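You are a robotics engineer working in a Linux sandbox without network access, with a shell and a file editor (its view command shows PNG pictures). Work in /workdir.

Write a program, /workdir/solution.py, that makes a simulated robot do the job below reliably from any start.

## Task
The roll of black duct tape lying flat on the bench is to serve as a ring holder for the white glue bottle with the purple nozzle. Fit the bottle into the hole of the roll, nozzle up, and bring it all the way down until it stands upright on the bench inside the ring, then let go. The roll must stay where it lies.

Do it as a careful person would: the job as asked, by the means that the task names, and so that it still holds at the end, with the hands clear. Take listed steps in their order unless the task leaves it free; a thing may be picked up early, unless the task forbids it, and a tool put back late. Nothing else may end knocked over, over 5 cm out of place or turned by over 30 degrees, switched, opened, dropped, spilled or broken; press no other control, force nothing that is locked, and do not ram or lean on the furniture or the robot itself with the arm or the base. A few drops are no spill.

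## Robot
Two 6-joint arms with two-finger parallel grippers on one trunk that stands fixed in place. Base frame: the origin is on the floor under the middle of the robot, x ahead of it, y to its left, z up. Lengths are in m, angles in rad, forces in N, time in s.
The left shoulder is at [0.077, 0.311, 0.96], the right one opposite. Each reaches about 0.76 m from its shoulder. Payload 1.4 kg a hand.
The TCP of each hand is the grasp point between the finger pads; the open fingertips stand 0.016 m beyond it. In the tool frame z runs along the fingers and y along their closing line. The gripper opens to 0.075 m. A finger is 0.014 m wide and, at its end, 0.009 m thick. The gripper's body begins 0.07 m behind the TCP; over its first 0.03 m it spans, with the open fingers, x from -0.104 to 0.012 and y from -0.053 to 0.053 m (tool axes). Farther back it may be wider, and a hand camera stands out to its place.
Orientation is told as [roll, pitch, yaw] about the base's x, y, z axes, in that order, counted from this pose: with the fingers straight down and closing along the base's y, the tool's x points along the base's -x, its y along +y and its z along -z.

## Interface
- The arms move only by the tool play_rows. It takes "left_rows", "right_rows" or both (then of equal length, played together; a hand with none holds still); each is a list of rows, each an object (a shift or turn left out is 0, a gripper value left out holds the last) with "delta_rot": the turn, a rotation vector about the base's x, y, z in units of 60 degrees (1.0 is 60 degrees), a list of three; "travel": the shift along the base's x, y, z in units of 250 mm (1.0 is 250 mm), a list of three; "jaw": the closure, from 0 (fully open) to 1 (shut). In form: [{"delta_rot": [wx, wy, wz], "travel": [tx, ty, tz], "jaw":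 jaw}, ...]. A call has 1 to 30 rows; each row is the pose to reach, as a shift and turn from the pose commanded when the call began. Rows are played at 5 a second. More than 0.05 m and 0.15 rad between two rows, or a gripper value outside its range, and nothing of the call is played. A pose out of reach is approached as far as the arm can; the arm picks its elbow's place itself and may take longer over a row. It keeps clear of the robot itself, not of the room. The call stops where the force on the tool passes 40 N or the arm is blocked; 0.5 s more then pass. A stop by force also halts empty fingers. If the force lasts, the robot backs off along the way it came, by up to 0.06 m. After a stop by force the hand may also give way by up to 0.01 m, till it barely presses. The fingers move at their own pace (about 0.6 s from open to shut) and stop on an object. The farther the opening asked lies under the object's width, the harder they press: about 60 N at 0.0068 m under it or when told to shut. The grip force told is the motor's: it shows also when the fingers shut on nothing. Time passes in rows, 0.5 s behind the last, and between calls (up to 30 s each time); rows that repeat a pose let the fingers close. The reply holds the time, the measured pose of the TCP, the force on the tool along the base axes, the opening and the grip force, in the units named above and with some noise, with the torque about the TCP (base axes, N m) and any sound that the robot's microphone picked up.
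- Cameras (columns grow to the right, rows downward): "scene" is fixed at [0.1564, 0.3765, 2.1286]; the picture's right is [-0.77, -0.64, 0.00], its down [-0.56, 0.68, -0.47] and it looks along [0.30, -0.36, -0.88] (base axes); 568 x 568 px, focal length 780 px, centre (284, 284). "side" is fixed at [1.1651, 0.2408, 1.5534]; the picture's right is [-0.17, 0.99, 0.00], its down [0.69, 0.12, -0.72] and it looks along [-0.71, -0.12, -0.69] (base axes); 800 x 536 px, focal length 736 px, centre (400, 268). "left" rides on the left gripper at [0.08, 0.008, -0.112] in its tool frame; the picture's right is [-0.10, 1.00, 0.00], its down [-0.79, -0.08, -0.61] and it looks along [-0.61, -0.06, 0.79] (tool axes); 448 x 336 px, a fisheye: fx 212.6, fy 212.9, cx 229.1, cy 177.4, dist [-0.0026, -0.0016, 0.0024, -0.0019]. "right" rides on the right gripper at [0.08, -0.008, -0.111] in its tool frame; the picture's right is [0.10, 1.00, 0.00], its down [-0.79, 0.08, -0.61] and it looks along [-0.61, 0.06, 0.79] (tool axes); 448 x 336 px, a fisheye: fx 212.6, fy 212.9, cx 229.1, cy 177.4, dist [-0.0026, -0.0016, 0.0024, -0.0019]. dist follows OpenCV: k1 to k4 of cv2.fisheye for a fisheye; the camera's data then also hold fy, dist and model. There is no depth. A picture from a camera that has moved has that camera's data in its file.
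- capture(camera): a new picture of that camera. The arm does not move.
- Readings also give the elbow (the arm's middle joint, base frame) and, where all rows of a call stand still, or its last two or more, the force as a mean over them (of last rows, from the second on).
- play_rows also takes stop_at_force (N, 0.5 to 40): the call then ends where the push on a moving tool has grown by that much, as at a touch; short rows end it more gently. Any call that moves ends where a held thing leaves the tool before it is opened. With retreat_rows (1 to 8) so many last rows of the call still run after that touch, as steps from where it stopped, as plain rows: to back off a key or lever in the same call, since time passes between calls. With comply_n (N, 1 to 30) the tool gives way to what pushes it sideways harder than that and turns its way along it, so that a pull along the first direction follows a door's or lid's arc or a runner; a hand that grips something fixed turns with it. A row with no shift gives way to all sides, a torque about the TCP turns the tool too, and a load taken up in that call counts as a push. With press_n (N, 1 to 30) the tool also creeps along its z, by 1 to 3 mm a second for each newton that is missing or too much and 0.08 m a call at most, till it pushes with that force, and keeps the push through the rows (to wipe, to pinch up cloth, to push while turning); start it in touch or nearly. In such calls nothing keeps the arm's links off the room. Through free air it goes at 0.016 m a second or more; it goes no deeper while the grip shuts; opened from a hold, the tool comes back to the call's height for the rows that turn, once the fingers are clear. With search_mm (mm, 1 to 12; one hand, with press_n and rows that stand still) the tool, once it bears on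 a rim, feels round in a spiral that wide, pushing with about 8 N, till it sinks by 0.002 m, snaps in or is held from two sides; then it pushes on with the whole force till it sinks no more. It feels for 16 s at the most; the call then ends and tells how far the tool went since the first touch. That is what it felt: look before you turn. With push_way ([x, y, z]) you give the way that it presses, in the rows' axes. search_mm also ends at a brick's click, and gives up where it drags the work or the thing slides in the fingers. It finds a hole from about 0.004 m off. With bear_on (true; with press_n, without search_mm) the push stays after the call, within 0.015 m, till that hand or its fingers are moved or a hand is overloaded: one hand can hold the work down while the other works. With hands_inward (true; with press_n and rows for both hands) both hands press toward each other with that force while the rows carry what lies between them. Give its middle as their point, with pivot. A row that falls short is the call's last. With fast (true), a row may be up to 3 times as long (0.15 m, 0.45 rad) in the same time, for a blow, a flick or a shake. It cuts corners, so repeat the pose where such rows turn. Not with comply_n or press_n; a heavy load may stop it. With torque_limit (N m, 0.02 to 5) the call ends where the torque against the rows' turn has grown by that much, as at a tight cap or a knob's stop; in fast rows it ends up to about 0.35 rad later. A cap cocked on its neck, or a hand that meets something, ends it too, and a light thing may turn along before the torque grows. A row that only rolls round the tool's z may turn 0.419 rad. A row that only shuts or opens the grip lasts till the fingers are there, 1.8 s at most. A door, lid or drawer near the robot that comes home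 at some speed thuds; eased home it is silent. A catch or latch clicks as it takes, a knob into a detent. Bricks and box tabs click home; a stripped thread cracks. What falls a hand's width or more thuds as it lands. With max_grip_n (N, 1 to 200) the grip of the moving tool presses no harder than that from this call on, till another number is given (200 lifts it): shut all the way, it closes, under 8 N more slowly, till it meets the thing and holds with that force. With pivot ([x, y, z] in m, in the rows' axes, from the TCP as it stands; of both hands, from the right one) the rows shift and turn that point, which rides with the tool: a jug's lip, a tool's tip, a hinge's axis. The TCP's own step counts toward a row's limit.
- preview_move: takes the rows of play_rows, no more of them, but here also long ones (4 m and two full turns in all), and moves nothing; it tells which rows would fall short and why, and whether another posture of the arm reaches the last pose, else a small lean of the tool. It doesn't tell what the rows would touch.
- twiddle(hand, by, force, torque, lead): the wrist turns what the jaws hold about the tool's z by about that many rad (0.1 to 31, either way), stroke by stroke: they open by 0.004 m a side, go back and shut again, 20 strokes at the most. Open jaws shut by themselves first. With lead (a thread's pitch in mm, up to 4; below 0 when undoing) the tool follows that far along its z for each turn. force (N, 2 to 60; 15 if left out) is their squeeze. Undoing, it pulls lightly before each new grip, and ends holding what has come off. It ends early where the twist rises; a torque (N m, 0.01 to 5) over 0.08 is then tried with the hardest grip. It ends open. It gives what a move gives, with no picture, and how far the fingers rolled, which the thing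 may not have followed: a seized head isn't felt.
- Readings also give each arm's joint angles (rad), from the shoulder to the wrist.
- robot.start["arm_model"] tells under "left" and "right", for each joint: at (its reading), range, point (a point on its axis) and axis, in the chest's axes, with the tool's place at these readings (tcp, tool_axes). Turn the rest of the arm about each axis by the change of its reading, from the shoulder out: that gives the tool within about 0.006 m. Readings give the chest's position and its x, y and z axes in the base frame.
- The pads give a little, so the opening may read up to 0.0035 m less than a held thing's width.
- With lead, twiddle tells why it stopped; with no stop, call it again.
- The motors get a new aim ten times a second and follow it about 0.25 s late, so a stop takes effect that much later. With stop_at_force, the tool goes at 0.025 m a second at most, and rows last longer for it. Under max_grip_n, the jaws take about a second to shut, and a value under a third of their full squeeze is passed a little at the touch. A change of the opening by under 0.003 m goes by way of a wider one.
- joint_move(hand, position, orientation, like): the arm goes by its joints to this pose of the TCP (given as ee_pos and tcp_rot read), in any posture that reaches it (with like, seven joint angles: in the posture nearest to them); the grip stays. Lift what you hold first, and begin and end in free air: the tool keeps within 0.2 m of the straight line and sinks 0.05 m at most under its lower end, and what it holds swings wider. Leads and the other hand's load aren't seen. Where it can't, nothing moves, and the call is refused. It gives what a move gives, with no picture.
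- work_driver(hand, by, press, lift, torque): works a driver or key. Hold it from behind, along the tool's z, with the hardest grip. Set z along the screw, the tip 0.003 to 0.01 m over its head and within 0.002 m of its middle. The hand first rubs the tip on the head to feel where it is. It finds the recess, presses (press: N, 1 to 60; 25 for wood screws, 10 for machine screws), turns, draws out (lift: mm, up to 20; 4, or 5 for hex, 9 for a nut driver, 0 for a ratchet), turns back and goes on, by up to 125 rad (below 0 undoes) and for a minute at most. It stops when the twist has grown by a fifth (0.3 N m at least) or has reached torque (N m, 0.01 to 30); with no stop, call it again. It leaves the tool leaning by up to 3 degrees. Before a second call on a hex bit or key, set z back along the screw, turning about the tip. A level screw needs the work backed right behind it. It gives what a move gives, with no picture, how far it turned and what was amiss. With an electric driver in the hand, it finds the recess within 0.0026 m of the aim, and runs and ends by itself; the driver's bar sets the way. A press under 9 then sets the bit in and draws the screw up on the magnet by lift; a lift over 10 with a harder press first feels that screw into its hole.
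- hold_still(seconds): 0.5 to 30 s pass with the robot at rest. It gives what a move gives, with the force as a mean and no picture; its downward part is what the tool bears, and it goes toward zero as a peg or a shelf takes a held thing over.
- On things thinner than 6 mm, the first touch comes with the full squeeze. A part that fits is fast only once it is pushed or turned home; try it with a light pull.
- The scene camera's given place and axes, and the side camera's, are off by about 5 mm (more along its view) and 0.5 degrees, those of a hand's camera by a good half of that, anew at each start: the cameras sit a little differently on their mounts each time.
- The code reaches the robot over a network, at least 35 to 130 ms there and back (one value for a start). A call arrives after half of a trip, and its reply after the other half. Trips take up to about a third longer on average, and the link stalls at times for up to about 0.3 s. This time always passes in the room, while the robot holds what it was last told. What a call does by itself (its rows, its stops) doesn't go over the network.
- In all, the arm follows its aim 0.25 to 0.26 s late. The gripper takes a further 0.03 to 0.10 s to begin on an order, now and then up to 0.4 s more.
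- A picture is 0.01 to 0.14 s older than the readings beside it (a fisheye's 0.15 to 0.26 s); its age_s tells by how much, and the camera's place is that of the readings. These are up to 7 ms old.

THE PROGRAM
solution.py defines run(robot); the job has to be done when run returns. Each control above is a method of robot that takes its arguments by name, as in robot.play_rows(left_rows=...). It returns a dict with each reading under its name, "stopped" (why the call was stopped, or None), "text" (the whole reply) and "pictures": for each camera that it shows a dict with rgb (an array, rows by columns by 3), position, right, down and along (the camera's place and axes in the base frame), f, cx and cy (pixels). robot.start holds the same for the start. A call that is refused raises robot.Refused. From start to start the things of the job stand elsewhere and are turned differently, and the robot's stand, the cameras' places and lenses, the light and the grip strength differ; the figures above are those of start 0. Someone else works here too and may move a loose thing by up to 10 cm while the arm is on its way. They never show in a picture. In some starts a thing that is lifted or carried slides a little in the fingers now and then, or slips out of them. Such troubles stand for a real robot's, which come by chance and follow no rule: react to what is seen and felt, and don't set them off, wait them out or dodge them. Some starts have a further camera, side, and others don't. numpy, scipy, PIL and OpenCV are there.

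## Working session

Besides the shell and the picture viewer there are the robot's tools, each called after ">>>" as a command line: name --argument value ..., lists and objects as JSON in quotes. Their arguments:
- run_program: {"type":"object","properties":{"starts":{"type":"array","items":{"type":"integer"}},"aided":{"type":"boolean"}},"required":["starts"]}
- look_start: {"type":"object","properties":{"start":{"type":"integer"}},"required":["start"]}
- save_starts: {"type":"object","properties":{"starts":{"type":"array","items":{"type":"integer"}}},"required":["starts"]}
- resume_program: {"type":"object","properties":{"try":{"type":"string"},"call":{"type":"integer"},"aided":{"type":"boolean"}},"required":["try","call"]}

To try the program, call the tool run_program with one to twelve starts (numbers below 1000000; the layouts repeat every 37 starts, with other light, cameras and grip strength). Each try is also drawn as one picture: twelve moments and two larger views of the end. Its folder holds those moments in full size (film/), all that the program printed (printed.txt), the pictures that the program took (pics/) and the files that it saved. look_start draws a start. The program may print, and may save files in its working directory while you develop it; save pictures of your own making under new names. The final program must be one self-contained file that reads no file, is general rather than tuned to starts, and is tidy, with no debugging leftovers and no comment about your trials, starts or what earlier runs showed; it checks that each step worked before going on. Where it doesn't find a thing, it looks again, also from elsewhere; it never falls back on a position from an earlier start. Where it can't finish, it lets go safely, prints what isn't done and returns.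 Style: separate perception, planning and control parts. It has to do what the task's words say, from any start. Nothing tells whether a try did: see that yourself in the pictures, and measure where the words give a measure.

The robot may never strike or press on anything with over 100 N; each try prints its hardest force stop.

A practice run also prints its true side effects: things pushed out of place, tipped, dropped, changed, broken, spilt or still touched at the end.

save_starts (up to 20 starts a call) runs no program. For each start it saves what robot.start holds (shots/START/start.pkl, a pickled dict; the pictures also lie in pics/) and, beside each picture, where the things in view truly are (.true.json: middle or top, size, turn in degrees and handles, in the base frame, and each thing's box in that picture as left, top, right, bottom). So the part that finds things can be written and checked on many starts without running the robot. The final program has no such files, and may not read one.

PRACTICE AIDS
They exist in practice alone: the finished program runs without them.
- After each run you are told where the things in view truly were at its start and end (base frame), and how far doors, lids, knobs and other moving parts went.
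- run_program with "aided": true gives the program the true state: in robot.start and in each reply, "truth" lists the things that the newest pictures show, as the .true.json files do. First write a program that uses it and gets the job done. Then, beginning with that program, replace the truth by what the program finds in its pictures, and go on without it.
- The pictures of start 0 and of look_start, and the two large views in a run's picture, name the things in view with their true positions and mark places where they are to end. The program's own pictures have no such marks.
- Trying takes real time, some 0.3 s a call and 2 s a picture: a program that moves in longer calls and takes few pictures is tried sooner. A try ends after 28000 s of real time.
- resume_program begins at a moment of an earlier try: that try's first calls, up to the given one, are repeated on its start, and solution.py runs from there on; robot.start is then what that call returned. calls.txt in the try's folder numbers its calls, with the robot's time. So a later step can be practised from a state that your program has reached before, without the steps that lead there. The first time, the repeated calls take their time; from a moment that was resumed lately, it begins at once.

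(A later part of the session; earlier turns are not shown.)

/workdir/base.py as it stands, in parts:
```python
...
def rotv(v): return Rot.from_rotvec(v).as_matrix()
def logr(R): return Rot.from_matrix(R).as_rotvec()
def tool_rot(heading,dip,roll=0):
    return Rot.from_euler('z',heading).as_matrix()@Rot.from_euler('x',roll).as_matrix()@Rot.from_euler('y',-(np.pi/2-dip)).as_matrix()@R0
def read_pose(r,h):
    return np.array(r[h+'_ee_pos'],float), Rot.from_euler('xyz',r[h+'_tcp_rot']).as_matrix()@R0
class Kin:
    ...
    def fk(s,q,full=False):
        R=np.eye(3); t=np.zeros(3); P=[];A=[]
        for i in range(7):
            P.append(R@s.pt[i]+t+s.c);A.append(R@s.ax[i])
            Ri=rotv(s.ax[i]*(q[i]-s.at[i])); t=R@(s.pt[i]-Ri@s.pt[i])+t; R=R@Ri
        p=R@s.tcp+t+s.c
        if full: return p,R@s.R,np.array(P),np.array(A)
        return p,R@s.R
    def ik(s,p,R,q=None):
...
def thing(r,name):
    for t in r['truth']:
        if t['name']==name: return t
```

```bash
cd /workdir; cat > show.py <<'E'
import sys, cv2, numpy as np, glob
# show.py out ncols scale files...
out,n,sc=sys.argv[1],int(sys.argv[2]),float(sys.argv[3])
ims=[]
for f in sys.argv[4:]:
    im=cv2.imread(f)
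    if im.shape[:2]==(336,448): im=im[::-1,::-1].copy()
    im=cv2.resize(im,None,fx=sc,fy=sc,interpolation=cv2.INTER_CUBIC if sc>1 else cv2.INTER_AREA)
    cv2.putText(im,f.split('/')[-1][:-4],(10,20),0,0.6,(0,255,255),2); ims.append(im)
H=max(i.shape[0] for i in ims);W=max(i.shape[1] for i in ims)
ims=[np.pad(i,((0,H-i.shape[0]),(0,W-i.shape[1]),(0,0))) for i in ims]
while len(ims)%n: ims.append(ims[0]*0)
cv2.imwrite(out,np.vstack([np.hstack(ims[k:k+n]) for k in range(0,len(ims),n)]))
E
P=runs/003_start27/pics; python3 show.py v/a.png 3 1.4 $P/{002_left,005_right,007_right,009_right,044_right,048_right,051_right,059_right,060_left}.png; python3 show.py v/b.png 2 1 $P/{010_side,049_side,061_side,062_scene}.png
```

```text
(no output)
```

View /workdir/v/a.png

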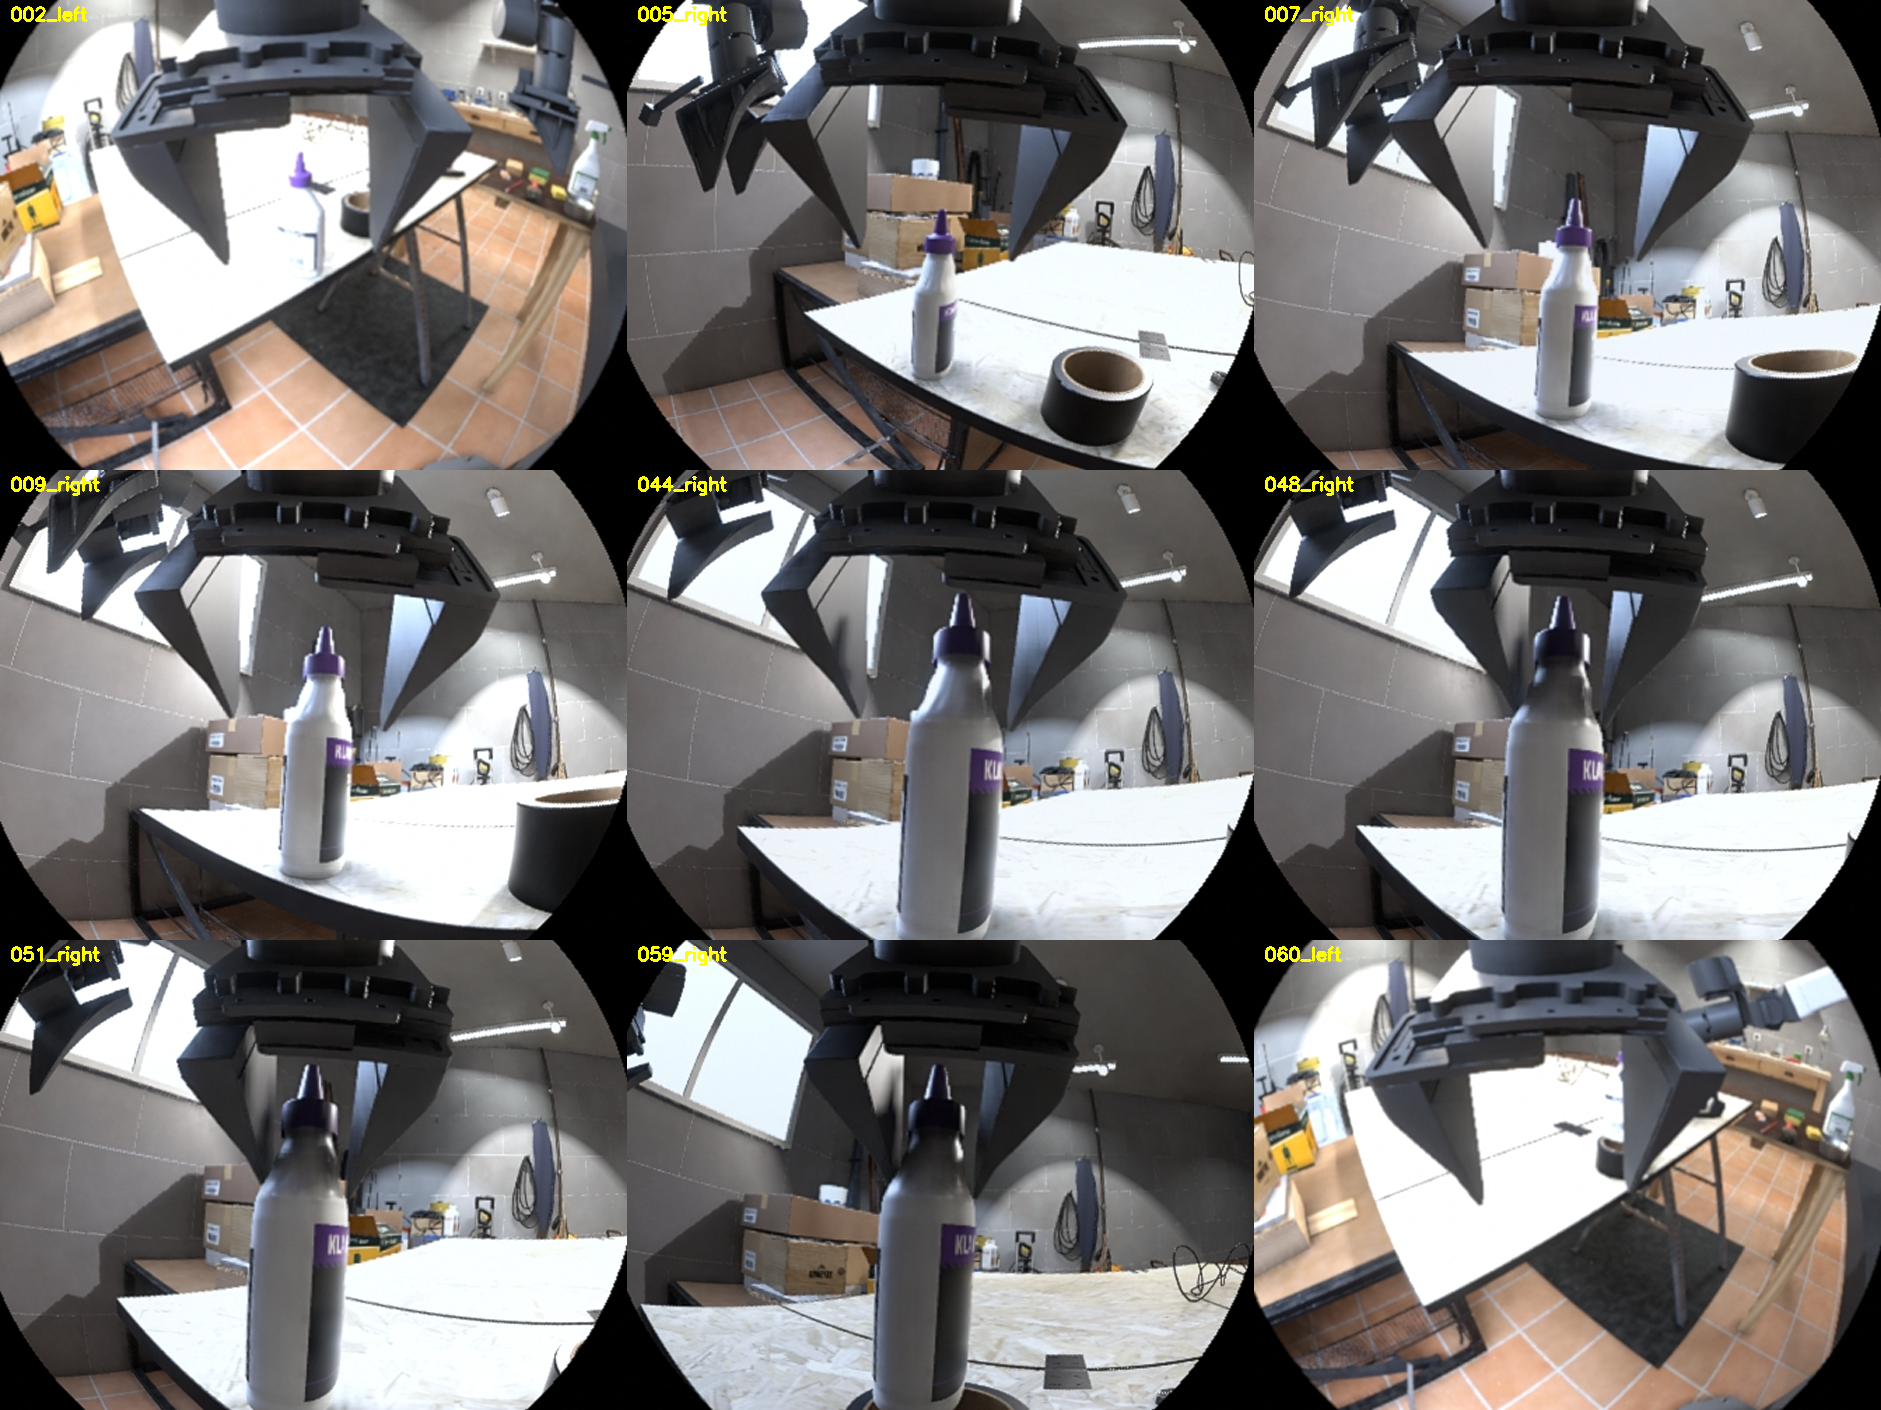

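View /workdir/v/b.png

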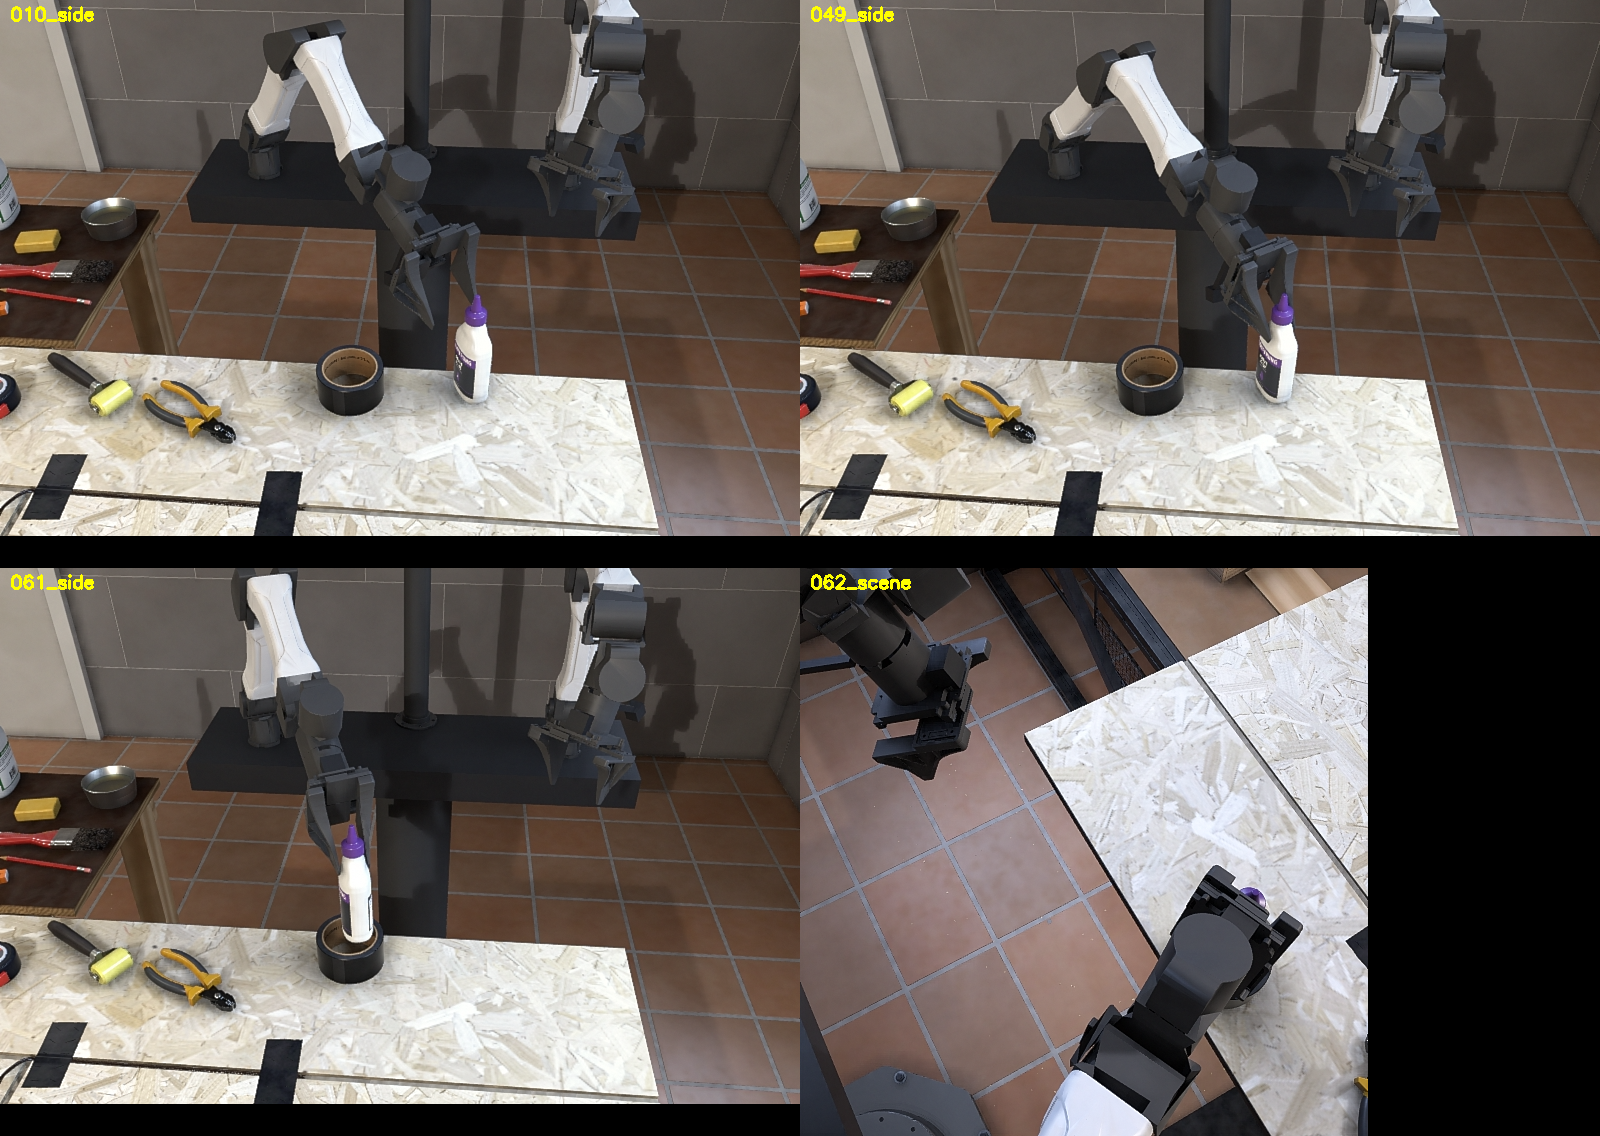

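```bash
cd /workdir; cat > an1.py <<'E'
from base import *
import sys
np.set_printoptions(precision=3,suppress=True,linewidth=200)
s=pickle.load(open('shots/27/start.pkl','rb'))
log=pickle.load(open('runs/003_start27/log.pkl','rb'))
k=Kin(s,'right'); p,R=k.tcp+k.c,k.R; q=k.at
for e in log:
    if e[0]=='move' and e[1]=='right':
        p=p+e[2];R=rotv(e[3])@R
        q,err=k.ik(p,R,q); qm=np.array(e[4]['right_joint angles'])
        pm,Rm=read_pose(e[4],'right')
        print(e[4]['t'],'dq',np.delete((qm-q)*1000,2).round(),'qm',np.delete(qm,2),'dp',((pm-p)*1000).round(1),'fk-read',((k.fk(qm)[0]-pm)*1000).round(1))
print(e[2]['text'] if e[0]=='cap' else '')
print([e for e in log if e[0]=='move'][-3][4]['text'])
E
python3 an1.py; cat runs/003_start27/calls.txt | cut -c1-200 | sed -n '1,6p;40,50p'
```

```text
5.4 dq [ -1. -12.  -9.  12.   6.   7.] qm [0.674 0.443 1.51  0.394 1.576 0.005] dp [ 0.7 -1.1  7.7] fk-read [-0.3  0.1  0.2]
7.0 dq [ -2. -11.  -9.  16.   0.   3.] qm [ 0.674  0.553  1.791 -0.333  1.566 -0.003] dp [ 1.7 -0.8  7.2] fk-read [-0.3  0.3 -0.3]
8.2 dq [ -1. -18.  21.  -9.  -2.   2.] qm [ 0.677  0.712  1.627 -0.333  1.569 -0.002] dp [-2.5 -2.2  3.8] fk-read [ 0.2  0.1 -0.1]
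9.4 dq [ -1. -14.  21. -18.  -5.  -1.] qm [ 0.675  0.723  1.597 -0.318  1.569 -0.002] dp [-1.8 -1.2  4.1] fk-read [ 0.2 -0.1 -0.8]
10.4 dq [ -1. -14.  17. -16.  -6.  -2.] qm [ 0.679  0.724  1.592 -0.316  1.571 -0.002] dp [-0.9 -1.2  4.2] fk-read [-0.1  0.6  0.3]
11.3 dq [ -3. -12.  13. -13.  -8.  -4.] qm [ 0.681  0.726  1.588 -0.312  1.573 -0.002] dp [-0.2 -0.7  4.2] fk-read [ 0.2 -0.5 -0.1]
12.3 dq [ -5. -10.  12. -13. -11.  -6.] qm [ 0.684  0.728  1.587 -0.312  1.574 -0.002] dp [ 0.1 -0.9  3.7] fk-read [ 0.2 -0.5 -0.3]
13.2 dq [-5. -8.  8. -8. -6. -3.] qm [ 0.688  0.73   1.583 -0.307  1.583  0.003] dp [ 0.8 -1.7  3.6] fk-read [ 0.2 -0.2 -0.7]
14.2 dq [-1. -8.  8. -8. -2. -1.] qm [ 0.688  0.73   1.583 -0.307  1.583  0.003] dp [-0.2 -0.5  3.6] fk-read [-0.1  0.1 -0.7]
15.1 dq [-0. -8.  6. -6. -0.  1.] qm [ 0.684  0.73   1.581 -0.305  1.581  0.003] dp [-0.3  0.2  4. ] fk-read [ 0.3 -0.5 -0.7]
16.1 dq [ 2. -8.  6. -5.  4.  3.] qm [ 0.682  0.73   1.581 -0.305  1.581  0.003] dp [-0.9  1.   3.9] fk-read [ 0.4 -0.7 -0.6]
17.1 dq [ 3. -8.  4. -5.  6.  4.] qm [ 0.679  0.73   1.58  -0.305  1.58   0.003] dp [-0.6  0.9  3.8] fk-read [ 0.2 -0.2 -0.1]
18.0 dq [  3. -11.  10.  -8.   6.   4.] qm [ 0.679  0.733  1.573 -0.302  1.58   0.003] dp [-1.4  0.1  4. ] fk-read [0.3 0.2 0.3]
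19.0 dq [  3. -13.   9.  -6.   6.   4.] qm [ 0.679  0.738  1.56  -0.295  1.58   0.003] dp [-1.4  0.3  5. ] fk-read [0.3 0.  0.4]
19.9 dq [  3. -11.  10.  -7.   6.   4.] qm [ 0.679  0.747  1.548 -0.29   1.58   0.003] dp [-1.2  0.5  4.4] fk-read [ 0.  -0.3 -0.4]
20.9 dq [ 3. -9.  6. -7.  6.  4.] qm [ 0.679  0.756  1.532 -0.284  1.58   0.003] dp [-0.7  0.5  4.4] fk-read [ 0.   0.1 -0.2]
21.8 dq [ 3. -2. -6. -1.  6.  4.] qm [ 0.679  0.756  1.532 -0.284  1.58   0.003] dp [0.8 1.6 4.6] fk-read [ 0.1  0.3 -0.4]
22.8 dq [ 3.  3. -8.  2.  6.  4.] qm [ 0.679  0.754  1.543 -0.286  1.58   0.003] dp [0.7 1.5 1.1] fk-read [-0.2  0.1  0. ]
23.7 dq [  3.  10. -11.   6.   6.   4.] qm [ 0.679  0.754  1.552 -0.288  1.58   0.003] dp [ 0.2  1.4 -2.6] fk-read [0.3 0.2 0.4]
24.6 dq [ 3. 16. -6.  6.  4.  4.] qm [ 0.679  0.754  1.569 -0.293  1.578  0.003] dp [-0.7  0.2 -7.8] fk-read [-0.3  0.5 -0.6]
25.6 dq [ 1. 18. -4.  1.  4.  4.] qm [ 0.677  0.752  1.569 -0.293  1.578  0.003] dp [-0.5  0.2 -9.2] fk-read [ 0.3 -0.4  0. ]
26.5 dq [ 1. 19. -2. -6.  4.  4.] qm [ 0.677  0.749  1.569 -0.293  1.578  0.003] dp [-0.   0.4 -8.7] fk-read [ 0.  -0.4 -0.7]
27.5 dq [ 3. 18.  1. -9.  6.  4.] qm [ 0.679  0.745  1.569 -0.29   1.58   0.003] dp [-0.6  0.2 -9.2] fk-read [-0.1  0.4 -0.4]
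28.5 dq [ 3. 19.  1. -4.  6.  4.] qm [ 0.679  0.742  1.567 -0.279  1.58   0.003] dp [ -1.6  -0.2 -11.7] fk-read [0.3 0.2 0.6]
29.4 dq [ 3. 17. -1.  0.  6.  4.] qm [ 0.679  0.744  1.567 -0.281  1.58   0.003] dp [-1.6 -0.1 -9.8] fk-read [ 0.4  0.2 -0.1]
30.4 dq [ 1. 12. -2.  6.  4.  4.] qm [ 0.677  0.742  1.569 -0.281  1.578  0.003] dp [-1.4 -0.5 -7.8] fk-read [ 0.5 -0.3  0.2]
31.3 dq [ 3. 10. -4. 10.  4.  4.] qm [ 0.679  0.744  1.569 -0.283  1.578  0.003] dp [-1.3 -0.2 -5.7] fk-read [-0.3  0.4 -0.7]
32.3 dq [ 3.  4. -6. 10.  6.  4.] qm [ 0.679  0.742  1.569 -0.29   1.58   0.003] dp [-0.5  0.3 -2.1] fk-read [0.  0.4 0.3]
34.3 dq [  4. -16.  11.   2.   7.   4.] qm [ 0.677  0.927  1.192 -0.122  1.573  0.   ] dp [-2.3  0.1  6.1] fk-read [ 0.   0.  -0.7]
37.6 dq [  1. -16.   9.  -3.  14.  -3.] qm [ 0.674  0.927  1.19  -0.127  1.58  -0.007] dp [ 0.8 -1.6  7.8] fk-read [-0.  -0.3 -0.5]
39.6 dq [ 1. 39. 30. 38. 12. -1.] qm [ 0.674  0.909  1.023  0.175  1.578 -0.005] dp [ -8.   -7.7 -46.4] fk-read [ 0.3 -0.5  0.4]
42.3 dq [ 1. 33.  8. 66. -0. -3.] qm [ 0.431  0.545  1.524 -0.061  1.566  0.002] dp [ -8.4  -3.1 -36.4] fk-read [ 0.1 -0.2 -0.3]
43.7 dq [ 4. 19.  6. 69. -5. -1.] qm [ 0.428  0.545  1.583 -0.134  1.566  0.002] dp [ -9.9  -1.6 -27.3] fk-read [-0.1  0.3 -0.8]
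taken
t: 39.6
left_ee_pos: [0.4167, 0.2704, 1.0003]
left_tcp_rot: [0.002, -0.43, -0.66]
left_wrist_force: [-1.9, -0.2, -1.3]
left_ft_torque: [0.03, 0.02, 0.0]
left_opening: 0.075
left_finger_force: 0.1
left_joint angles: [0.037, 0.138, 0.0, 1.604, 1.044, 1.326, -0.579]
left_elbow: [0.1163, 0.3, 1.2203]
right_ee_pos: [0.5785, 0.113, 0.9307]
right_tcp_rot: [-0.016, -1.035, 0.686]
right_wrist_force: [0.4, 0.5, -5.2]
right_ft_torque: [-0.02, -0.06, -0.04]
right_opening: 0.038
right_finger_force: 23.8
right_joint angles: [0.674, 0.909, 0.0, 1.023, 0.175, 1.578, -0.005]
right_elbow: [0.2401, -0.1542, 1.1205]
right joints allow a turn about the tool's z of: [2.094, -2.094]
chest position: [0.0001, 0.0, 0.9599]
chest axes: [[1.0, 0.0, -0.0001], [0.0, 1.0, 0.0], [0.0001, 0.0, 1.0]]
1 2.4 s play_rows
2 2.5 s capture
3 5.4 s play_rows
4 5.5 s capture
5 7.0 s play_rows
6 7.1 s capture
40 34.4 s capture
41 37.6 s play_rows
42 37.6 s capture
43 37.7 s capture
44 39.6 s play_rows
45 39.7 s capture
46 39.7 s capture
47 42.3 s play_rows
48 42.3 s capture
49 42.4 s capture
50 42.4 s capture
```

```bash
cd /workdir; cat > exp2.py <<'E'
class JArm:
    def __init__(s,robot,h,log):
        s.robot=robot;s.h=h;s.log=log;s.k=Kin(robot.start,h);s.qc=s.k.at.copy();s.last=robot.start
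    def q(s): return np.array(s.last[s.h+'_joint angles'])
    def play(s,qs,jaw=None,tag='',**kw):
        p0,R0_=s.k.fk(s.qc); rows=[]
        for q in qs:
            p,R=s.k.fk(q); r={'travel':((p-p0)/0.25).tolist(),'delta_rot':(logr(R@R0_.T)/(np.pi/3)).tolist()}
            if jaw is not None: r['jaw']=jaw
            rows.append(r)
        s.last=s.robot.play_rows(**{s.h+'_rows':rows},**kw); s.qc=np.array(qs[-1])
        s.log.append(('move',s.h,tag,s.qc.copy(),s.last))
        if s.last['stopped']: print('STOP',s.last['stopped'])
    def to(s,q,step=0.03,tag='',**kw):
        p0,Ra=s.k.fk(s.qc);p,R=s.k.fk(q)
        n=int(min(29,max(1,np.ceil(np.linalg.norm(p-p0)/step),np.ceil(np.linalg.norm(logr(R@Ra.T))/0.1))))
        s.play([s.qc+(q-s.qc)*i/n for i in range(1,n+1)],tag=tag,**kw)
    def goto(s,p,R,**kw):
        q,e=s.k.ik(np.array(p),R,s.qc)
        if e>2e-3: print('unreach',p); return False
        s.to(q,**kw); return True
def run(robot):
    log=[]
    b=thing(robot.start,'glue bottle'); r=thing(robot.start,'duct tape roll')
    B=np.array(b['centre']); T=np.array(r['centre'])
    A=JArm(robot,'right',log); L=JArm(robot,'left',log)
    def cap(*cams):
        for c in cams:
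            x=robot.capture(camera=c); log.append(('cap',c,x))
        return x
    print(robot.preview_move(right_rows=[{'travel':[0.1,0,0]},{'travel':[3,0,0]}]))
    lhome=L.qc.copy()
    hl=np.arctan2(B[1]-0.3,B[0]-0.06)
    for dh,dip,back,z in ((0,45,0.16,0.99),(0.6,30,0.10,0.92),(0.3,30,0.08,0.91),(0,30,0.07,0.91),(-0.3,30,0.08,0.91),(-0.6,30,0.08,0.91),(-0.9,30,0.10,0.92),(0,45,0.16,0.99)):
        h=hl+dh;u=np.array([np.cos(h),np.sin(h),0])
        if L.goto(np.r_[B[:2],z]-back*u,tool_rot(h,np.radians(dip))): cap('left')
    L.to(lhome)
    hd=np.arctan2(B[1]+0.3,B[0]-0.06); dip=np.radians(25)
    ht=np.arctan2(T[1]+0.3,T[0]-0.06); ut=np.array([np.cos(ht),np.sin(ht),0])
    for d,back,z in ((50,0.08,0.95),(50,0.0,0.93),(40,0.0,0.92),(40,0.10,0.96)):
        if A.goto(np.r_[T[:2],z]-back*ut,tool_rot(ht,np.radians(d))): cap('right')
    R=tool_rot(hd,dip); u=np.array([np.cos(hd),np.sin(hd),0])
    G=np.array([B[0],B[1],0.885])
    A.goto(G-0.13*u+[0,0,0.07],R); cap('right')
    A.goto(G-0.07*u+[0,0,0.01],R); cap('right')
    A.goto(G+0.005*u,R,step=0.01); cap('right')
    A.play([A.qc]*5,jaw=1.0,max_grip_n=30); cap('right')
    A.goto(G+[0,0,0.06],tool_rot(hd,dip-0.1),step=0.015); cap('right','side')
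    A.goto(G+[0,0,0.14]-0.02*u,tool_rot(hd,dip-0.1),step=0.015); cap('right','side')
    one=np.array([0.5,1,0,-1,1,0.7,0.7])
    q0=A.qc.copy()
    for k in list(range(1,13))+list(range(11,-13,-1))+list(range(-11,1)):
        A.play([q0+one*0.004*k],tag='stair')
    for k in (10,-10,20,-20,8,-8,6,-6,5,-5,4,-4,0):
        A.play([q0+one*0.004*k],tag='step')
        if abs(k)>=10: cap('right')
        A.last=robot.hold_still(seconds=1.0); log.append(('move','right','hold',A.qc.copy(),A.last))
    cap('right','side')
    A.goto(np.r_[T[:2],0.885+0.10],tool_rot(ht,dip-0.1),step=0.02); cap('right','side')
    h=-1.0;u=np.array([np.cos(h),np.sin(h),0])
    L.goto(np.r_[T[:2],0.96]-0.22*u,tool_rot(h,np.radians(45))); cap('left')
    L.goto(np.r_[T[:2],0.93]-0.15*u,tool_rot(h,np.radians(40))); cap('left','side','scene')
    pickle.dump(log,open('log.pkl','wb'))
E
cat base.py exp2.py > solution.py
```

```text
(no output)
```

>>> run_program --starts '[27,5,18]' --aided true

```text
start 27: the program crashed; ended at 75 s after 95 calls; force stops 0; side effects: glue is still touched; picture: runs/004_start27/film.png
truly, at the start (base frame, m): glue bottle middle [0.586, 0.121, 0.887], turned 24.0 degrees; strand board bench top middle [1.067, -0.4, 0.791], turned -90.0 degrees; duct tape roll middle [0.605, -0.053, 0.825], turned -52.0 degrees; pliers handle middle [0.654, -0.27, 0.809], turned to 0.0 degrees (shut 0.0, open 28.0)
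truly, at the end (base frame, m): glue bottle middle [0.556, 0.104, 0.991], turned 29.0 degrees; strand board bench top middle [1.067, -0.4, 0.791], turned -90.0 degrees; duct tape roll middle [0.605, -0.053, 0.825], turned -52.0 degrees; tape strip middle [0.805, -0.118, 0.8], turned -87.0 degrees; pliers handle middle [0.654, -0.27, 0.809], turned to 0.0 degrees (shut 0.0, open 28.0)
truly, parts that move: pliers handle turns from 0 (shut) to 28 (open) degrees: 0 at the start, 0 to 0 on the way, 0 at the end; roller wheel turns from 0 (shut) to 360 (open) degrees: -0.2 at the start, -0.2 to -0.2 on the way, -0.2 at the end
{'stopped': None, 'text': 'right hand would fall short: row 2 (row 2: joint 4 at its end (1 is at the shoulder); short by 0.688 m and 0.0 rad; no clear posture reaches the last pose from here)', 'right hand would fall short': 'row 2 (row 2: joint 4 at its end (1 is at the shoulder); short by 0.688 m and 0.0 rad; no clear posture reaches the last pose from here)', 'truth': [{'name': 'glue bottle', 'centre': [0.586, 0.121, 0.887], 'size': [0.066, 0.042, 0.175], 'yaw': 24.0, 'tilt': 0, 'foot_top_z': [0.8, 0.975]}, {'name': 'strand board bench top', 'centre': [1.067, -0.4, 0.791], 'size': [1.5, 1.874, 0.018], 'yaw': -90.0, 'tilt': 0, 'foot_top_z': [0.782, 0.8]}, {'name': 'duct tape roll', 'centre': [0.605, -0.053, 0.825], 'size': [0.097, 0.097, 0.05], 'yaw': -52.0, 'tilt': 0, 'foot_top_z': [0.8, 0.85]}, {'name': 'pliers handle', 'centre': [0.654, -0.27, 0.809], 'handles': [[0.633, -0.291, 0.809]], 'moves': 'turns', 'axis': [0.0, 0.0, -1.0], 'pivot': [0.698, -0.225, 0.809], 'now': 0.0, 'shut_open': [0.0, 28.0]}], 'pictures': {}}
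Traceback (most recent call last):
  File "solution.py", line 111, in run
    A.play([q0+one*0.004*k],tag='step')
    ~~~~~~^^^^^^^^^^^^^^^^^^^^^^^^^^^^^
  File "solution.py", line 67, in play
    s.last=s.robot.play_rows(**{s.h+'_rows':rows},**kw); s.qc=np.array(qs[-1])
           ~~~~~~~~~~~~~~~~~^^^^^^^^^^^^^^^^^^^^^^^^^^^
Refused: row 1 steps farther than a row can; nothing moved

start 5: the program crashed; ended at 77 s after 98 calls; force stops 0; side effects: glue is still touched; picture: runs/004_start5/film.png
truly, at the start (base frame, m): glue bottle middle [0.543, -0.026, 0.887], turned -17.0 degrees; strand board bench top middle [1.017, -0.45, 0.791], turned -90.0 degrees; duct tape roll middle [0.585, -0.141, 0.825], turned -52.0 degrees; pliers handle middle [0.604, -0.32, 0.809], turned to 0.0 degrees (shut 0.0, open 28.0); pliers middle [0.63, -0.323, 0.808], turned -121.0 degrees; roller wheel middle [0.608, -0.439, 0.816], turned to -0.2 degrees (shut 0.0, open 360.0); seam roller middle [0.569, -0.501, 0.812], turned -122.0 degrees
truly, at the end (base frame, m): glue bottle middle [0.513, -0.027, 0.977], turned -17.0 degrees; strand board bench top middle [1.017, -0.45, 0.791], turned -90.0 degrees; duct tape roll middle [0.585, -0.141, 0.825], turned -52.0 degrees; tape strip middle [0.755, -0.168, 0.8], turned -87.0 degrees; pliers handle middle [0.604, -0.32, 0.809], turned to 0.0 degrees (shut 0.0, open 28.0); pliers middle [0.63, -0.323, 0.808], turned -121.0 degrees
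truly, parts that move: pliers handle turns from 0 (shut) to 28 (open) degrees: 0 at the start, 0 to 0 on the way, 0 at the end; roller wheel turns from 0 (shut) to 360 (open) degrees: -0.2 at the start, -0.2 to -0.2 on the way, -0.2 at the end
{'stopped': None, 'text': 'right hand would fall short: row 2 (row 2: joint 4 at its end (1 is at the shoulder); short by 0.666 m and 0.0 rad; no clear posture reaches the last pose from here)', 'right hand would fall short': 'row 2 (row 2: joint 4 at its end (1 is at the shoulder); short by 0.666 m and 0.0 rad; no clear posture reaches the last pose from here)', 'truth': [{'name': 'glue bottle', 'centre': [0.543, -0.026, 0.887], 'size': [0.066, 0.042, 0.175], 'yaw': -17.0, 'tilt': 0, 'foot_top_z': [0.8, 0.975]}, {'name': 'strand board bench top', 'centre': [1.017, -0.45, 0.791], 'size': [1.5, 1.874, 0.018], 'yaw': -90.0, 'tilt': 0, 'foot_top_z': [0.782, 0.8]}, {'name': 'duct tape roll', 'centre': [0.585, -0.141, 0.825], 'size': [0.097, 0.097, 0.05], 'yaw': -52.0, 'tilt': 0, 'foot_top_z': [0.8, 0.85]}, {'name': 'pliers handle', 'centre': [0.604, -0.32, 0.809], 'handles': [[0.583, -0.341, 0.809]], 'moves': 'turns', 'axis': [0.0, 0.0, -1.0], 'pivot': [0.648, -0.275, 0.809], 'now': 0.0, 'shut_open': [0.0, 28.0]}, {'name': 'pliers', 'centre': [0.63, -0.323, 0.808], 'size': [0.163, 0.04, 0.017], 'yaw': -121.0, 'tilt': 0, 'foot_top_z': [0.8, 0.817]}, {'name': 'roller wheel', 'centre': [0.608, -0.439, 0.816], 'moves': 'turns', 'axis': [0.85, -0.53, 0.0], 'pivot': [0.608, -0.439, 0.816], 'now': -0.2, 'shut_open': [0.0, 360.0]}, {'name': 'seam roller', 'centre': [0.569, -0.501, 0.812], 'size': [0.157, 0.057, 0.024], 'yaw': -122.0, 'tilt': 0, 'foot_top_z': [0.8, 0.824]}], 'pictures': {}}
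Traceback (most recent call last):
  File "solution.py", line 111, in run
    A.play([q0+one*0.004*k],tag='step')
    ~~~~~~^^^^^^^^^^^^^^^^^^^^^^^^^^^^^
  File "solution.py", line 67, in play
    s.last=s.robot.play_rows(**{s.h+'_rows':rows},**kw); s.qc=np.array(qs[-1])
           ~~~~~~~~~~~~~~~~~^^^^^^^^^^^^^^^^^^^^^^^^^^^
Refused: row 1 steps farther than a row can; nothing moved

start 18: the program crashed; ended at 79 s after 93 calls; force stops 0; side effects: glue is still touched; picture: runs/004_start18/film.png
truly, at the start (base frame, m): glue bottle middle [0.612, 0.143, 0.887], turned -7.0 degrees; strand board bench top middle [1.067, -0.35, 0.791], turned -90.0 degrees; duct tape roll middle [0.647, -0.029, 0.825], turned -52.0 degrees
truly, at the end (base frame, m): glue bottle middle [0.591, 0.115, 0.985], turned -5.0 degrees; strand board bench top middle [1.067, -0.35, 0.791], turned -90.0 degrees; duct tape roll middle [0.647, -0.029, 0.825], turned -52.0 degrees; tape strip middle [0.805, -0.068, 0.8], turned -87.0 degrees; pliers handle middle [0.654, -0.22, 0.809], turned to 0.0 degrees (shut 0.0, open 28.0); pliers middle [0.68, -0.223, 0.808], turned -121.0 degrees
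truly, parts that move: pliers handle turns from 0 (shut) to 28 (open) degrees: 0 at the start, 0 to 0 on the way, 0 at the end; roller wheel turns from 0 (shut) to 360 (open) degrees: -0.2 at the start, -0.2 to -0.2 on the way, -0.2 at the end
{'stopped': None, 'text': 'right hand would fall short: row 2 (row 2: joint 4 at its end (1 is at the shoulder); short by 0.647 m and 0.0 rad; no clear posture reaches the last pose from here)', 'right hand would fall short': 'row 2 (row 2: joint 4 at its end (1 is at the shoulder); short by 0.647 m and 0.0 rad; no clear posture reaches the last pose from here)', 'truth': [{'name': 'glue bottle', 'centre': [0.612, 0.143, 0.887], 'size': [0.066, 0.042, 0.175], 'yaw': -7.0, 'tilt': 0, 'foot_top_z': [0.8, 0.975]}, {'name': 'strand board bench top', 'centre': [1.067, -0.35, 0.791], 'size': [1.5, 1.874, 0.018], 'yaw': -90.0, 'tilt': 0, 'foot_top_z': [0.782, 0.8]}, {'name': 'duct tape roll', 'centre': [0.647, -0.029, 0.825], 'size': [0.097, 0.097, 0.05], 'yaw': -52.0, 'tilt': 0, 'foot_top_z': [0.8, 0.85]}], 'pictures': {}}
unreach [ 0.647 -0.029  0.93 ]
Traceback (most recent call last):
  File "solution.py", line 111, in run
    A.play([q0+one*0.004*k],tag='step')
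    ~~~~~~^^^^^^^^^^^^^^^^^^^^^^^^^^^^^
  File "solution.py", line 67, in play
    s.last=s.robot.play_rows(**{s.h+'_rows':rows},**kw); s.qc=np.array(qs[-1])
           ~~~~~~~~~~~~~~~~~^^^^^^^^^^^^^^^^^^^^^^^^^^^
Refused: row 1 steps farther than a row can; nothing moved
```

```bash
cd /workdir; sed -i "s/A.play(\[q0+one\*0.004\*k\],tag='step')/A.to(q0+one*0.004*k,tag='step')/; /preview_move/d" exp2.py; cat base.py exp2.py > solution.py; rm -rf runs/004*/film
```

```text
(no output)
```

>>> run_program --starts '[27,5,16]' --aided true

```text
start 27: the program ran to its end; ended at 108 s after 128 calls; force stops 0; side effects: glue is still touched; picture: runs/005_start27/film.png
truly, at the start (base frame, m): glue bottle middle [0.586, 0.121, 0.887], turned 24.0 degrees; strand board bench top middle [1.067, -0.4, 0.791], turned -90.0 degrees; duct tape roll middle [0.605, -0.053, 0.825], turned -52.0 degrees; pliers handle middle [0.654, -0.27, 0.809], turned to 0.0 degrees (shut 0.0, open 28.0)
truly, at the end (base frame, m): glue bottle middle [0.586, -0.051, 0.943], turned 15.0 degrees; strand board bench top middle [1.067, -0.4, 0.791], turned -90.0 degrees; duct tape roll middle [0.605, -0.053, 0.825], turned -52.0 degrees; pliers handle middle [0.654, -0.27, 0.809], turned to 0.0 degrees (shut 0.0, open 28.0); tape strip middle [0.805, -0.118, 0.8], turned -87.0 degrees; pliers middle [0.68, -0.273, 0.808], turned -121.0 degrees; roller wheel middle [0.658, -0.389, 0.816], turned to -0.2 degrees (shut 0.0, open 360.0); seam roller middle [0.619, -0.451, 0.812], turned -122.0 degrees; tape strip middle [0.799, -0.41, 0.8], turned -86.0 degrees
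truly, parts that move: pliers handle turns from 0 (shut) to 28 (open) degrees: 0 at the start, 0 to 0 on the way, 0 at the end; roller wheel turns from 0 (shut) to 360 (open) degrees: -0.2 at the start, -0.2 to -0.2 on the way, -0.2 at the end

start 5: the program ran to its end; ended at 109 s after 128 calls; force stops 0; side effects: glue on the floor; glue was dropped, not set down; picture: runs/005_start5/film.png
truly, at the start (base frame, m): glue bottle middle [0.543, -0.026, 0.887], turned -17.0 degrees; strand board bench top middle [1.017, -0.45, 0.791], turned -90.0 degrees; duct tape roll middle [0.585, -0.141, 0.825], turned -52.0 degrees; pliers handle middle [0.604, -0.32, 0.809], turned to 0.0 degrees (shut 0.0, open 28.0); pliers middle [0.63, -0.323, 0.808], turned -121.0 degrees; roller wheel middle [0.608, -0.439, 0.816], turned to -0.2 degrees (shut 0.0, open 360.0); seam roller middle [0.569, -0.501, 0.812], turned -122.0 degrees
truly, at the end (base frame, m): strand board bench top middle [1.017, -0.45, 0.791], turned -90.0 degrees; duct tape roll middle [0.585, -0.141, 0.825], turned -52.0 degrees; pliers handle middle [0.604, -0.32, 0.809], turned to 0.0 degrees (shut 0.0, open 28.0); tape strip middle [0.755, -0.168, 0.8], turned -87.0 degrees; pliers middle [0.63, -0.323, 0.808], turned -121.0 degrees; roller wheel middle [0.608, -0.439, 0.816], turned to -0.2 degrees (shut 0.0, open 360.0); tape strip middle [0.749, -0.46, 0.8], turned -86.0 degrees; seam roller middle [0.569, -0.501, 0.812], turned -122.0 degrees
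truly, parts that move: pliers handle turns from 0 (shut) to 28 (open) degrees: 0 at the start, 0 to 0 on the way, 0 at the end; roller wheel turns from 0 (shut) to 360 (open) degrees: -0.2 at the start, -0.2 to -0.2 on the way, -0.2 at the end
STOP stopped in row 5 (right hand): the held thing left the tool; the commanded pose is now the measured one
STOP stopped in row 6 (right hand): the held thing left the tool; the commanded pose is now the measured one

start 16: the program ran to its end; ended at 123 s after 128 calls; force stops 0; side effects: none; picture: runs/005_start16/film.png
truly, at the start (base frame, m): glue bottle middle [0.615, 0.118, 0.887], turned -168.0 degrees; strand board bench top middle [1.017, -0.35, 0.791], turned -90.0 degrees; duct tape roll middle [0.594, -0.043, 0.825], turned -52.0 degrees; pliers handle middle [0.604, -0.22, 0.809], turned to 0.0 degrees (shut 0.0, open 28.0); pliers middle [0.63, -0.223, 0.808], turned -120.0 degrees
truly, at the end (base frame, m): glue bottle middle [0.591, 0.112, 0.887], turned -149.0 degrees; strand board bench top middle [1.017, -0.35, 0.791], turned -90.0 degrees; duct tape roll middle [0.594, -0.043, 0.825], turned -52.0 degrees; tape strip middle [0.755, -0.068, 0.8], turned -87.0 degrees; pliers handle middle [0.604, -0.22, 0.809], turned to 0.0 degrees (shut 0.0, open 28.0); pliers middle [0.63, -0.223, 0.808], turned -120.0 degrees; roller wheel middle [0.609, -0.338, 0.816], turned to -0.2 degrees (shut 0.0, open 360.0); tape strip middle [0.749, -0.36, 0.8], turned -85.0 degrees; seam roller middle [0.57, -0.401, 0.812], turned -122.0 degrees
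truly, parts that move: pliers handle turns from 0 (shut) to 28 (open) degrees: 0 at the start, 0 to 0 on the way, 0 at the end; roller wheel turns from 0 (shut) to 360 (open) degrees: -0.2 at the start, -0.2 to -0.2 on the way, -0.2 at the end
STOP stopped in row 6 (right hand): the held thing left the tool; the commanded pose is now the measured one
```

```bash
cd /workdir; cat > an2.py <<'E'
from base import *
import sys
np.set_printoptions(precision=3,suppress=True,linewidth=200)
for st in (5,16):
    log=pickle.load(open(f'runs/005_start{st}/log.pkl','rb'))
    last=None
    for e in log:
        if e[0]=='move' and e[1]=='right':
            r=e[4]
            if e[2] in('stair',) and not r['stopped']: continue
            if e[2] in('hold',): continue
            print(r['t'],e[2],r['right_ee_pos'],r['right_tcp_rot'],r['right_opening'],r['right_finger_force'],r['right_wrist_force'],r['stopped'],[k for k in r if 'sound' in k or 'hear' in k])
            if r['stopped'] and st==16: break
        elif e[0]=='cap' and e[1]=='right':
            b=thing(e[2],'glue bottle')
            if b: print('      ',b['centre'],b['yaw'],b['tilt'])
E
python3 an2.py | cut -c1-200; ls runs/005_start16/pics | grep png | tr '\n' ' '
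```

```text
18.7  [0.5091, -0.1639, 0.9572] [0.005, -0.71, 0.286] 0.075 0.1 [0.4, 0.2, 2.1] None []
       [0.543, -0.026, 0.887] -17.0 0
19.9  [0.584, -0.142, 0.9332] [0.004, -0.712, 0.29] 0.075 0.0 [-9.7, -3.5, -2.2] None []
       [0.543, -0.026, 0.887] -17.0 0
21.0  [0.5853, -0.1417, 0.9139] [0.002, -0.858, 0.29] 0.075 0.1 [9.2, 3.0, 0.5] None []
       [0.543, -0.026, 0.887] -17.0 0
22.4  [0.4925, -0.1694, 0.9589] [0.002, -0.88, 0.29] 0.075 0.1 [4.7, 0.1, 0.8] None []
       [0.543, -0.026, 0.887] -17.0 0
23.8  [0.4306, -0.0903, 0.9528] [0.0, -1.121, 0.513] 0.075 0.1 [2.4, 0.5, 1.0] None []
       [0.543, -0.026, 0.887] -17.0 0
25.0  [0.478, -0.0632, 0.8952] [0.002, -1.126, 0.513] 0.075 0.2 [-5.2, -2.5, 2.0] None []
       [0.543, -0.026, 0.887] -17.0 0
27.2  [0.5462, -0.0246, 0.8895] [0.002, -1.145, 0.513] 0.075 0.1 [-5.0, -3.3, -0.1] None []
       [0.543, -0.026, 0.887] -17.0 0
29.6  [0.5464, -0.0242, 0.8885] [0.005, -1.141, 0.511] 0.0581 28.4 [-3.9, -2.1, -0.8] None []
       [0.544, -0.028, 0.888] -16.0 0
32.1  [0.543, -0.0251, 0.9407] [0.009, -1.225, 0.511] 0.0291 29.0 [0.6, -0.1, -0.2] stopped in row 5 (right hand): the held thing left the tool; the commanded pose is now the measured one []
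       [0.532, -0.033, 0.888] -14.0 1
34.6  [0.5256, -0.0361, 1.011] [0.009, -1.208, 0.511] 0.0 2.8 [-0.1, 0.4, 0.6] stopped in row 6 (right hand): the held thing left the tool; the commanded pose is now the measured one ['heard']
       [0.395, -0.021, 0.032] 109.0 91
72.3 step [0.5252, -0.0283, 1.0024] [0.042, -1.176, 0.468] 0.0 3.3 [-4.2, -2.7, -1.5] None []
       [0.395, -0.021, 0.032] 107.0 90
74.7 step [0.5243, -0.0427, 1.0168] [-0.037, -1.232, 0.567] 0.0 3.3 [1.0, 1.8, -0.2] None []
       [0.395, -0.021, 0.032] 107.0 90
77.2 step [0.5254, -0.0184, 0.9912] [0.079, -1.14, 0.421] 0.0 2.8 [-4.0, -3.2, -1.1] None []
       [0.395, -0.021, 0.032] 107.0 90
79.8 step [0.5231, -0.0519, 1.0301] [-0.115, -1.276, 0.654] 0.0 2.7 [3.9, 1.8, 0.9] None []
       [0.395, -0.021, 0.032] 107.0 90
82.3 step [0.525, -0.0295, 1.0042] [0.044, -1.183, 0.468] 0.0 3.4 [-6.4, -4.2, -1.3] None []
84.7 step [0.5244, -0.0406, 1.0136] [-0.032, -1.227, 0.559] 0.0 3.1 [4.9, 3.2, 1.1] None []
87.0 step [0.5253, -0.0319, 1.0076] [0.026, -1.197, 0.485] 0.0 2.9 [-6.5, -4.9, -1.5] None []
89.2 step [0.5247, -0.0388, 1.0106] [-0.018, -1.216, 0.541] 0.0 2.5 [5.1, 3.8, -0.4] None []
91.5 step [0.5261, -0.0327, 1.0102] [0.028, -1.199, 0.483] 0.0 2.9 [-4.7, -4.0, -0.1] None []
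93.8 step [0.5254, -0.0373, 1.0098] [-0.015, -1.211, 0.541] 0.0 2.7 [4.1, 3.5, 0.5] None []
96.2 step [0.5252, -0.0344, 1.0099] [0.016, -1.199, 0.501] 0.0 2.9 [-3.6, -4.1, -1.5] None []
98.5 step [0.525, -0.0374, 1.0098] [-0.004, -1.213, 0.527] 0.0 2.8 [2.4, 3.5, -1.4] None []
100.8 step [0.5237, -0.0362, 1.0092] [-0.003, -1.206, 0.529] 0.0 2.5 [-4.3, -3.2, -1.2] None []
       [0.395, -0.021, 0.032] 107.0 90
104.5  [0.5849, -0.1407, 0.9784] [0.01, -1.216, 0.292] 0.0 2.5 [-0.1, 1.0, 1.5] None []
       [0.395, -0.021, 0.032] 107.0 90
21.7  [0.5164, -0.0779, 0.9512] [0.004, -0.691, 0.445] 0.0752 0.1 [-7.0, -2.6, -2.4] None []
       [0.615, 0.118, 0.887] -168.0 0
23.1  [0.5899, -0.0411, 0.9354] [0.001, -0.706, 0.445] 0.0752 0.0 [-13.1, -6.4, -3.6] None []
       [0.615, 0.118, 0.887] -168.0 0
24.3  [0.5934, -0.0399, 0.9149] [0.005, -0.857, 0.442] 0.0752 0.0 [9.6, 6.2, 1.4] None []
       [0.615, 0.118, 0.887] -168.0 0
25.9  [0.5066, -0.0866, 0.9557] [0.0, -0.861, 0.441] 0.0752 0.0 [6.6, 4.3, 1.4] None []
       [0.615, 0.118, 0.887] -168.0 0
27.7  [0.5117, 0.0363, 0.957] [0.002, -1.128, 0.64] 0.0752 0.1 [-1.2, -1.5, 1.0] None []
       [0.615, 0.118, 0.887] -168.0 0
29.3  [0.5578, 0.072, 0.896] [0.002, -1.126, 0.639] 0.0752 0.0 [-6.5, -6.3, 0.6] None []
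       [0.615, 0.118, 0.887] -168.0 0
31.7  [0.6195, 0.1194, 0.8912] [0.001, -1.143, 0.64] 0.0752 0.1 [-8.9, -6.3, 0.3] None []
       [0.615, 0.118, 0.887] -168.0 0
34.5  [0.6205, 0.1199, 0.8916] [-0.002, -1.147, 0.644] 0.0424 29.3 [-2.3, -2.1, 1.1] None []
       [0.613, 0.116, 0.888] -154.0 0
36.4  [0.6104, 0.1118, 0.903] [-0.002, -1.136, 0.644] 0.0424 29.1 [-0.5, -1.0, -3.6] None []
       [0.602, 0.108, 0.897] -154.0 1
38.9  [0.6, 0.106, 1.0104] [-0.002, -1.22, 0.646] 0.008 0.1 [6.7, 5.3, 2.1] stopped in row 6 (right hand): the held thing left the tool; the commanded pose is now the measured one []
000_left.png 000_right.png 000_scene.png 000_side.png 002_left.png 005_left.png 007_left.png 009_left.png 011_left.png 014_left.png 016_left.png 018_left.png 022_right.png 024_right.png 026_right.png 029_right.png 031_right.png 033_right.png 036_right.png 038_right.png 040_right.png 041_side.png 044_right.png 045_side.png 102_right.png 106_right.png 109_right.png 113_right.png 137_right.png 138_side.png 140_right.png 141_side.png 144_left.png 146_left.png 147_side.png 148_scene.png 
```

```bash
cd /workdir; P=runs/005_start16/pics; Q=runs/005_start5/pics; ls $Q | grep png | tr '\n' ' '; python3 show.py v/a.png 4 1.1 $P/{036,038,040,044}_right.png $(ls $Q/*_right.png | sed -n 8,11p)
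```

```text
000_left.png 000_right.png 000_scene.png 000_side.png 002_left.png 004_left.png 007_left.png 009_left.png 011_left.png 013_left.png 016_left.png 018_left.png 022_right.png 024_right.png 026_right.png 029_right.png 031_right.png 033_right.png 035_right.png 038_right.png 040_right.png 041_side.png 043_right.png 044_side.png 102_right.png 105_right.png 108_right.png 112_right.png 136_right.png 137_side.png 139_right.png 140_side.png 143_left.png 145_left.png 146_side.png 147_scene.png 
```

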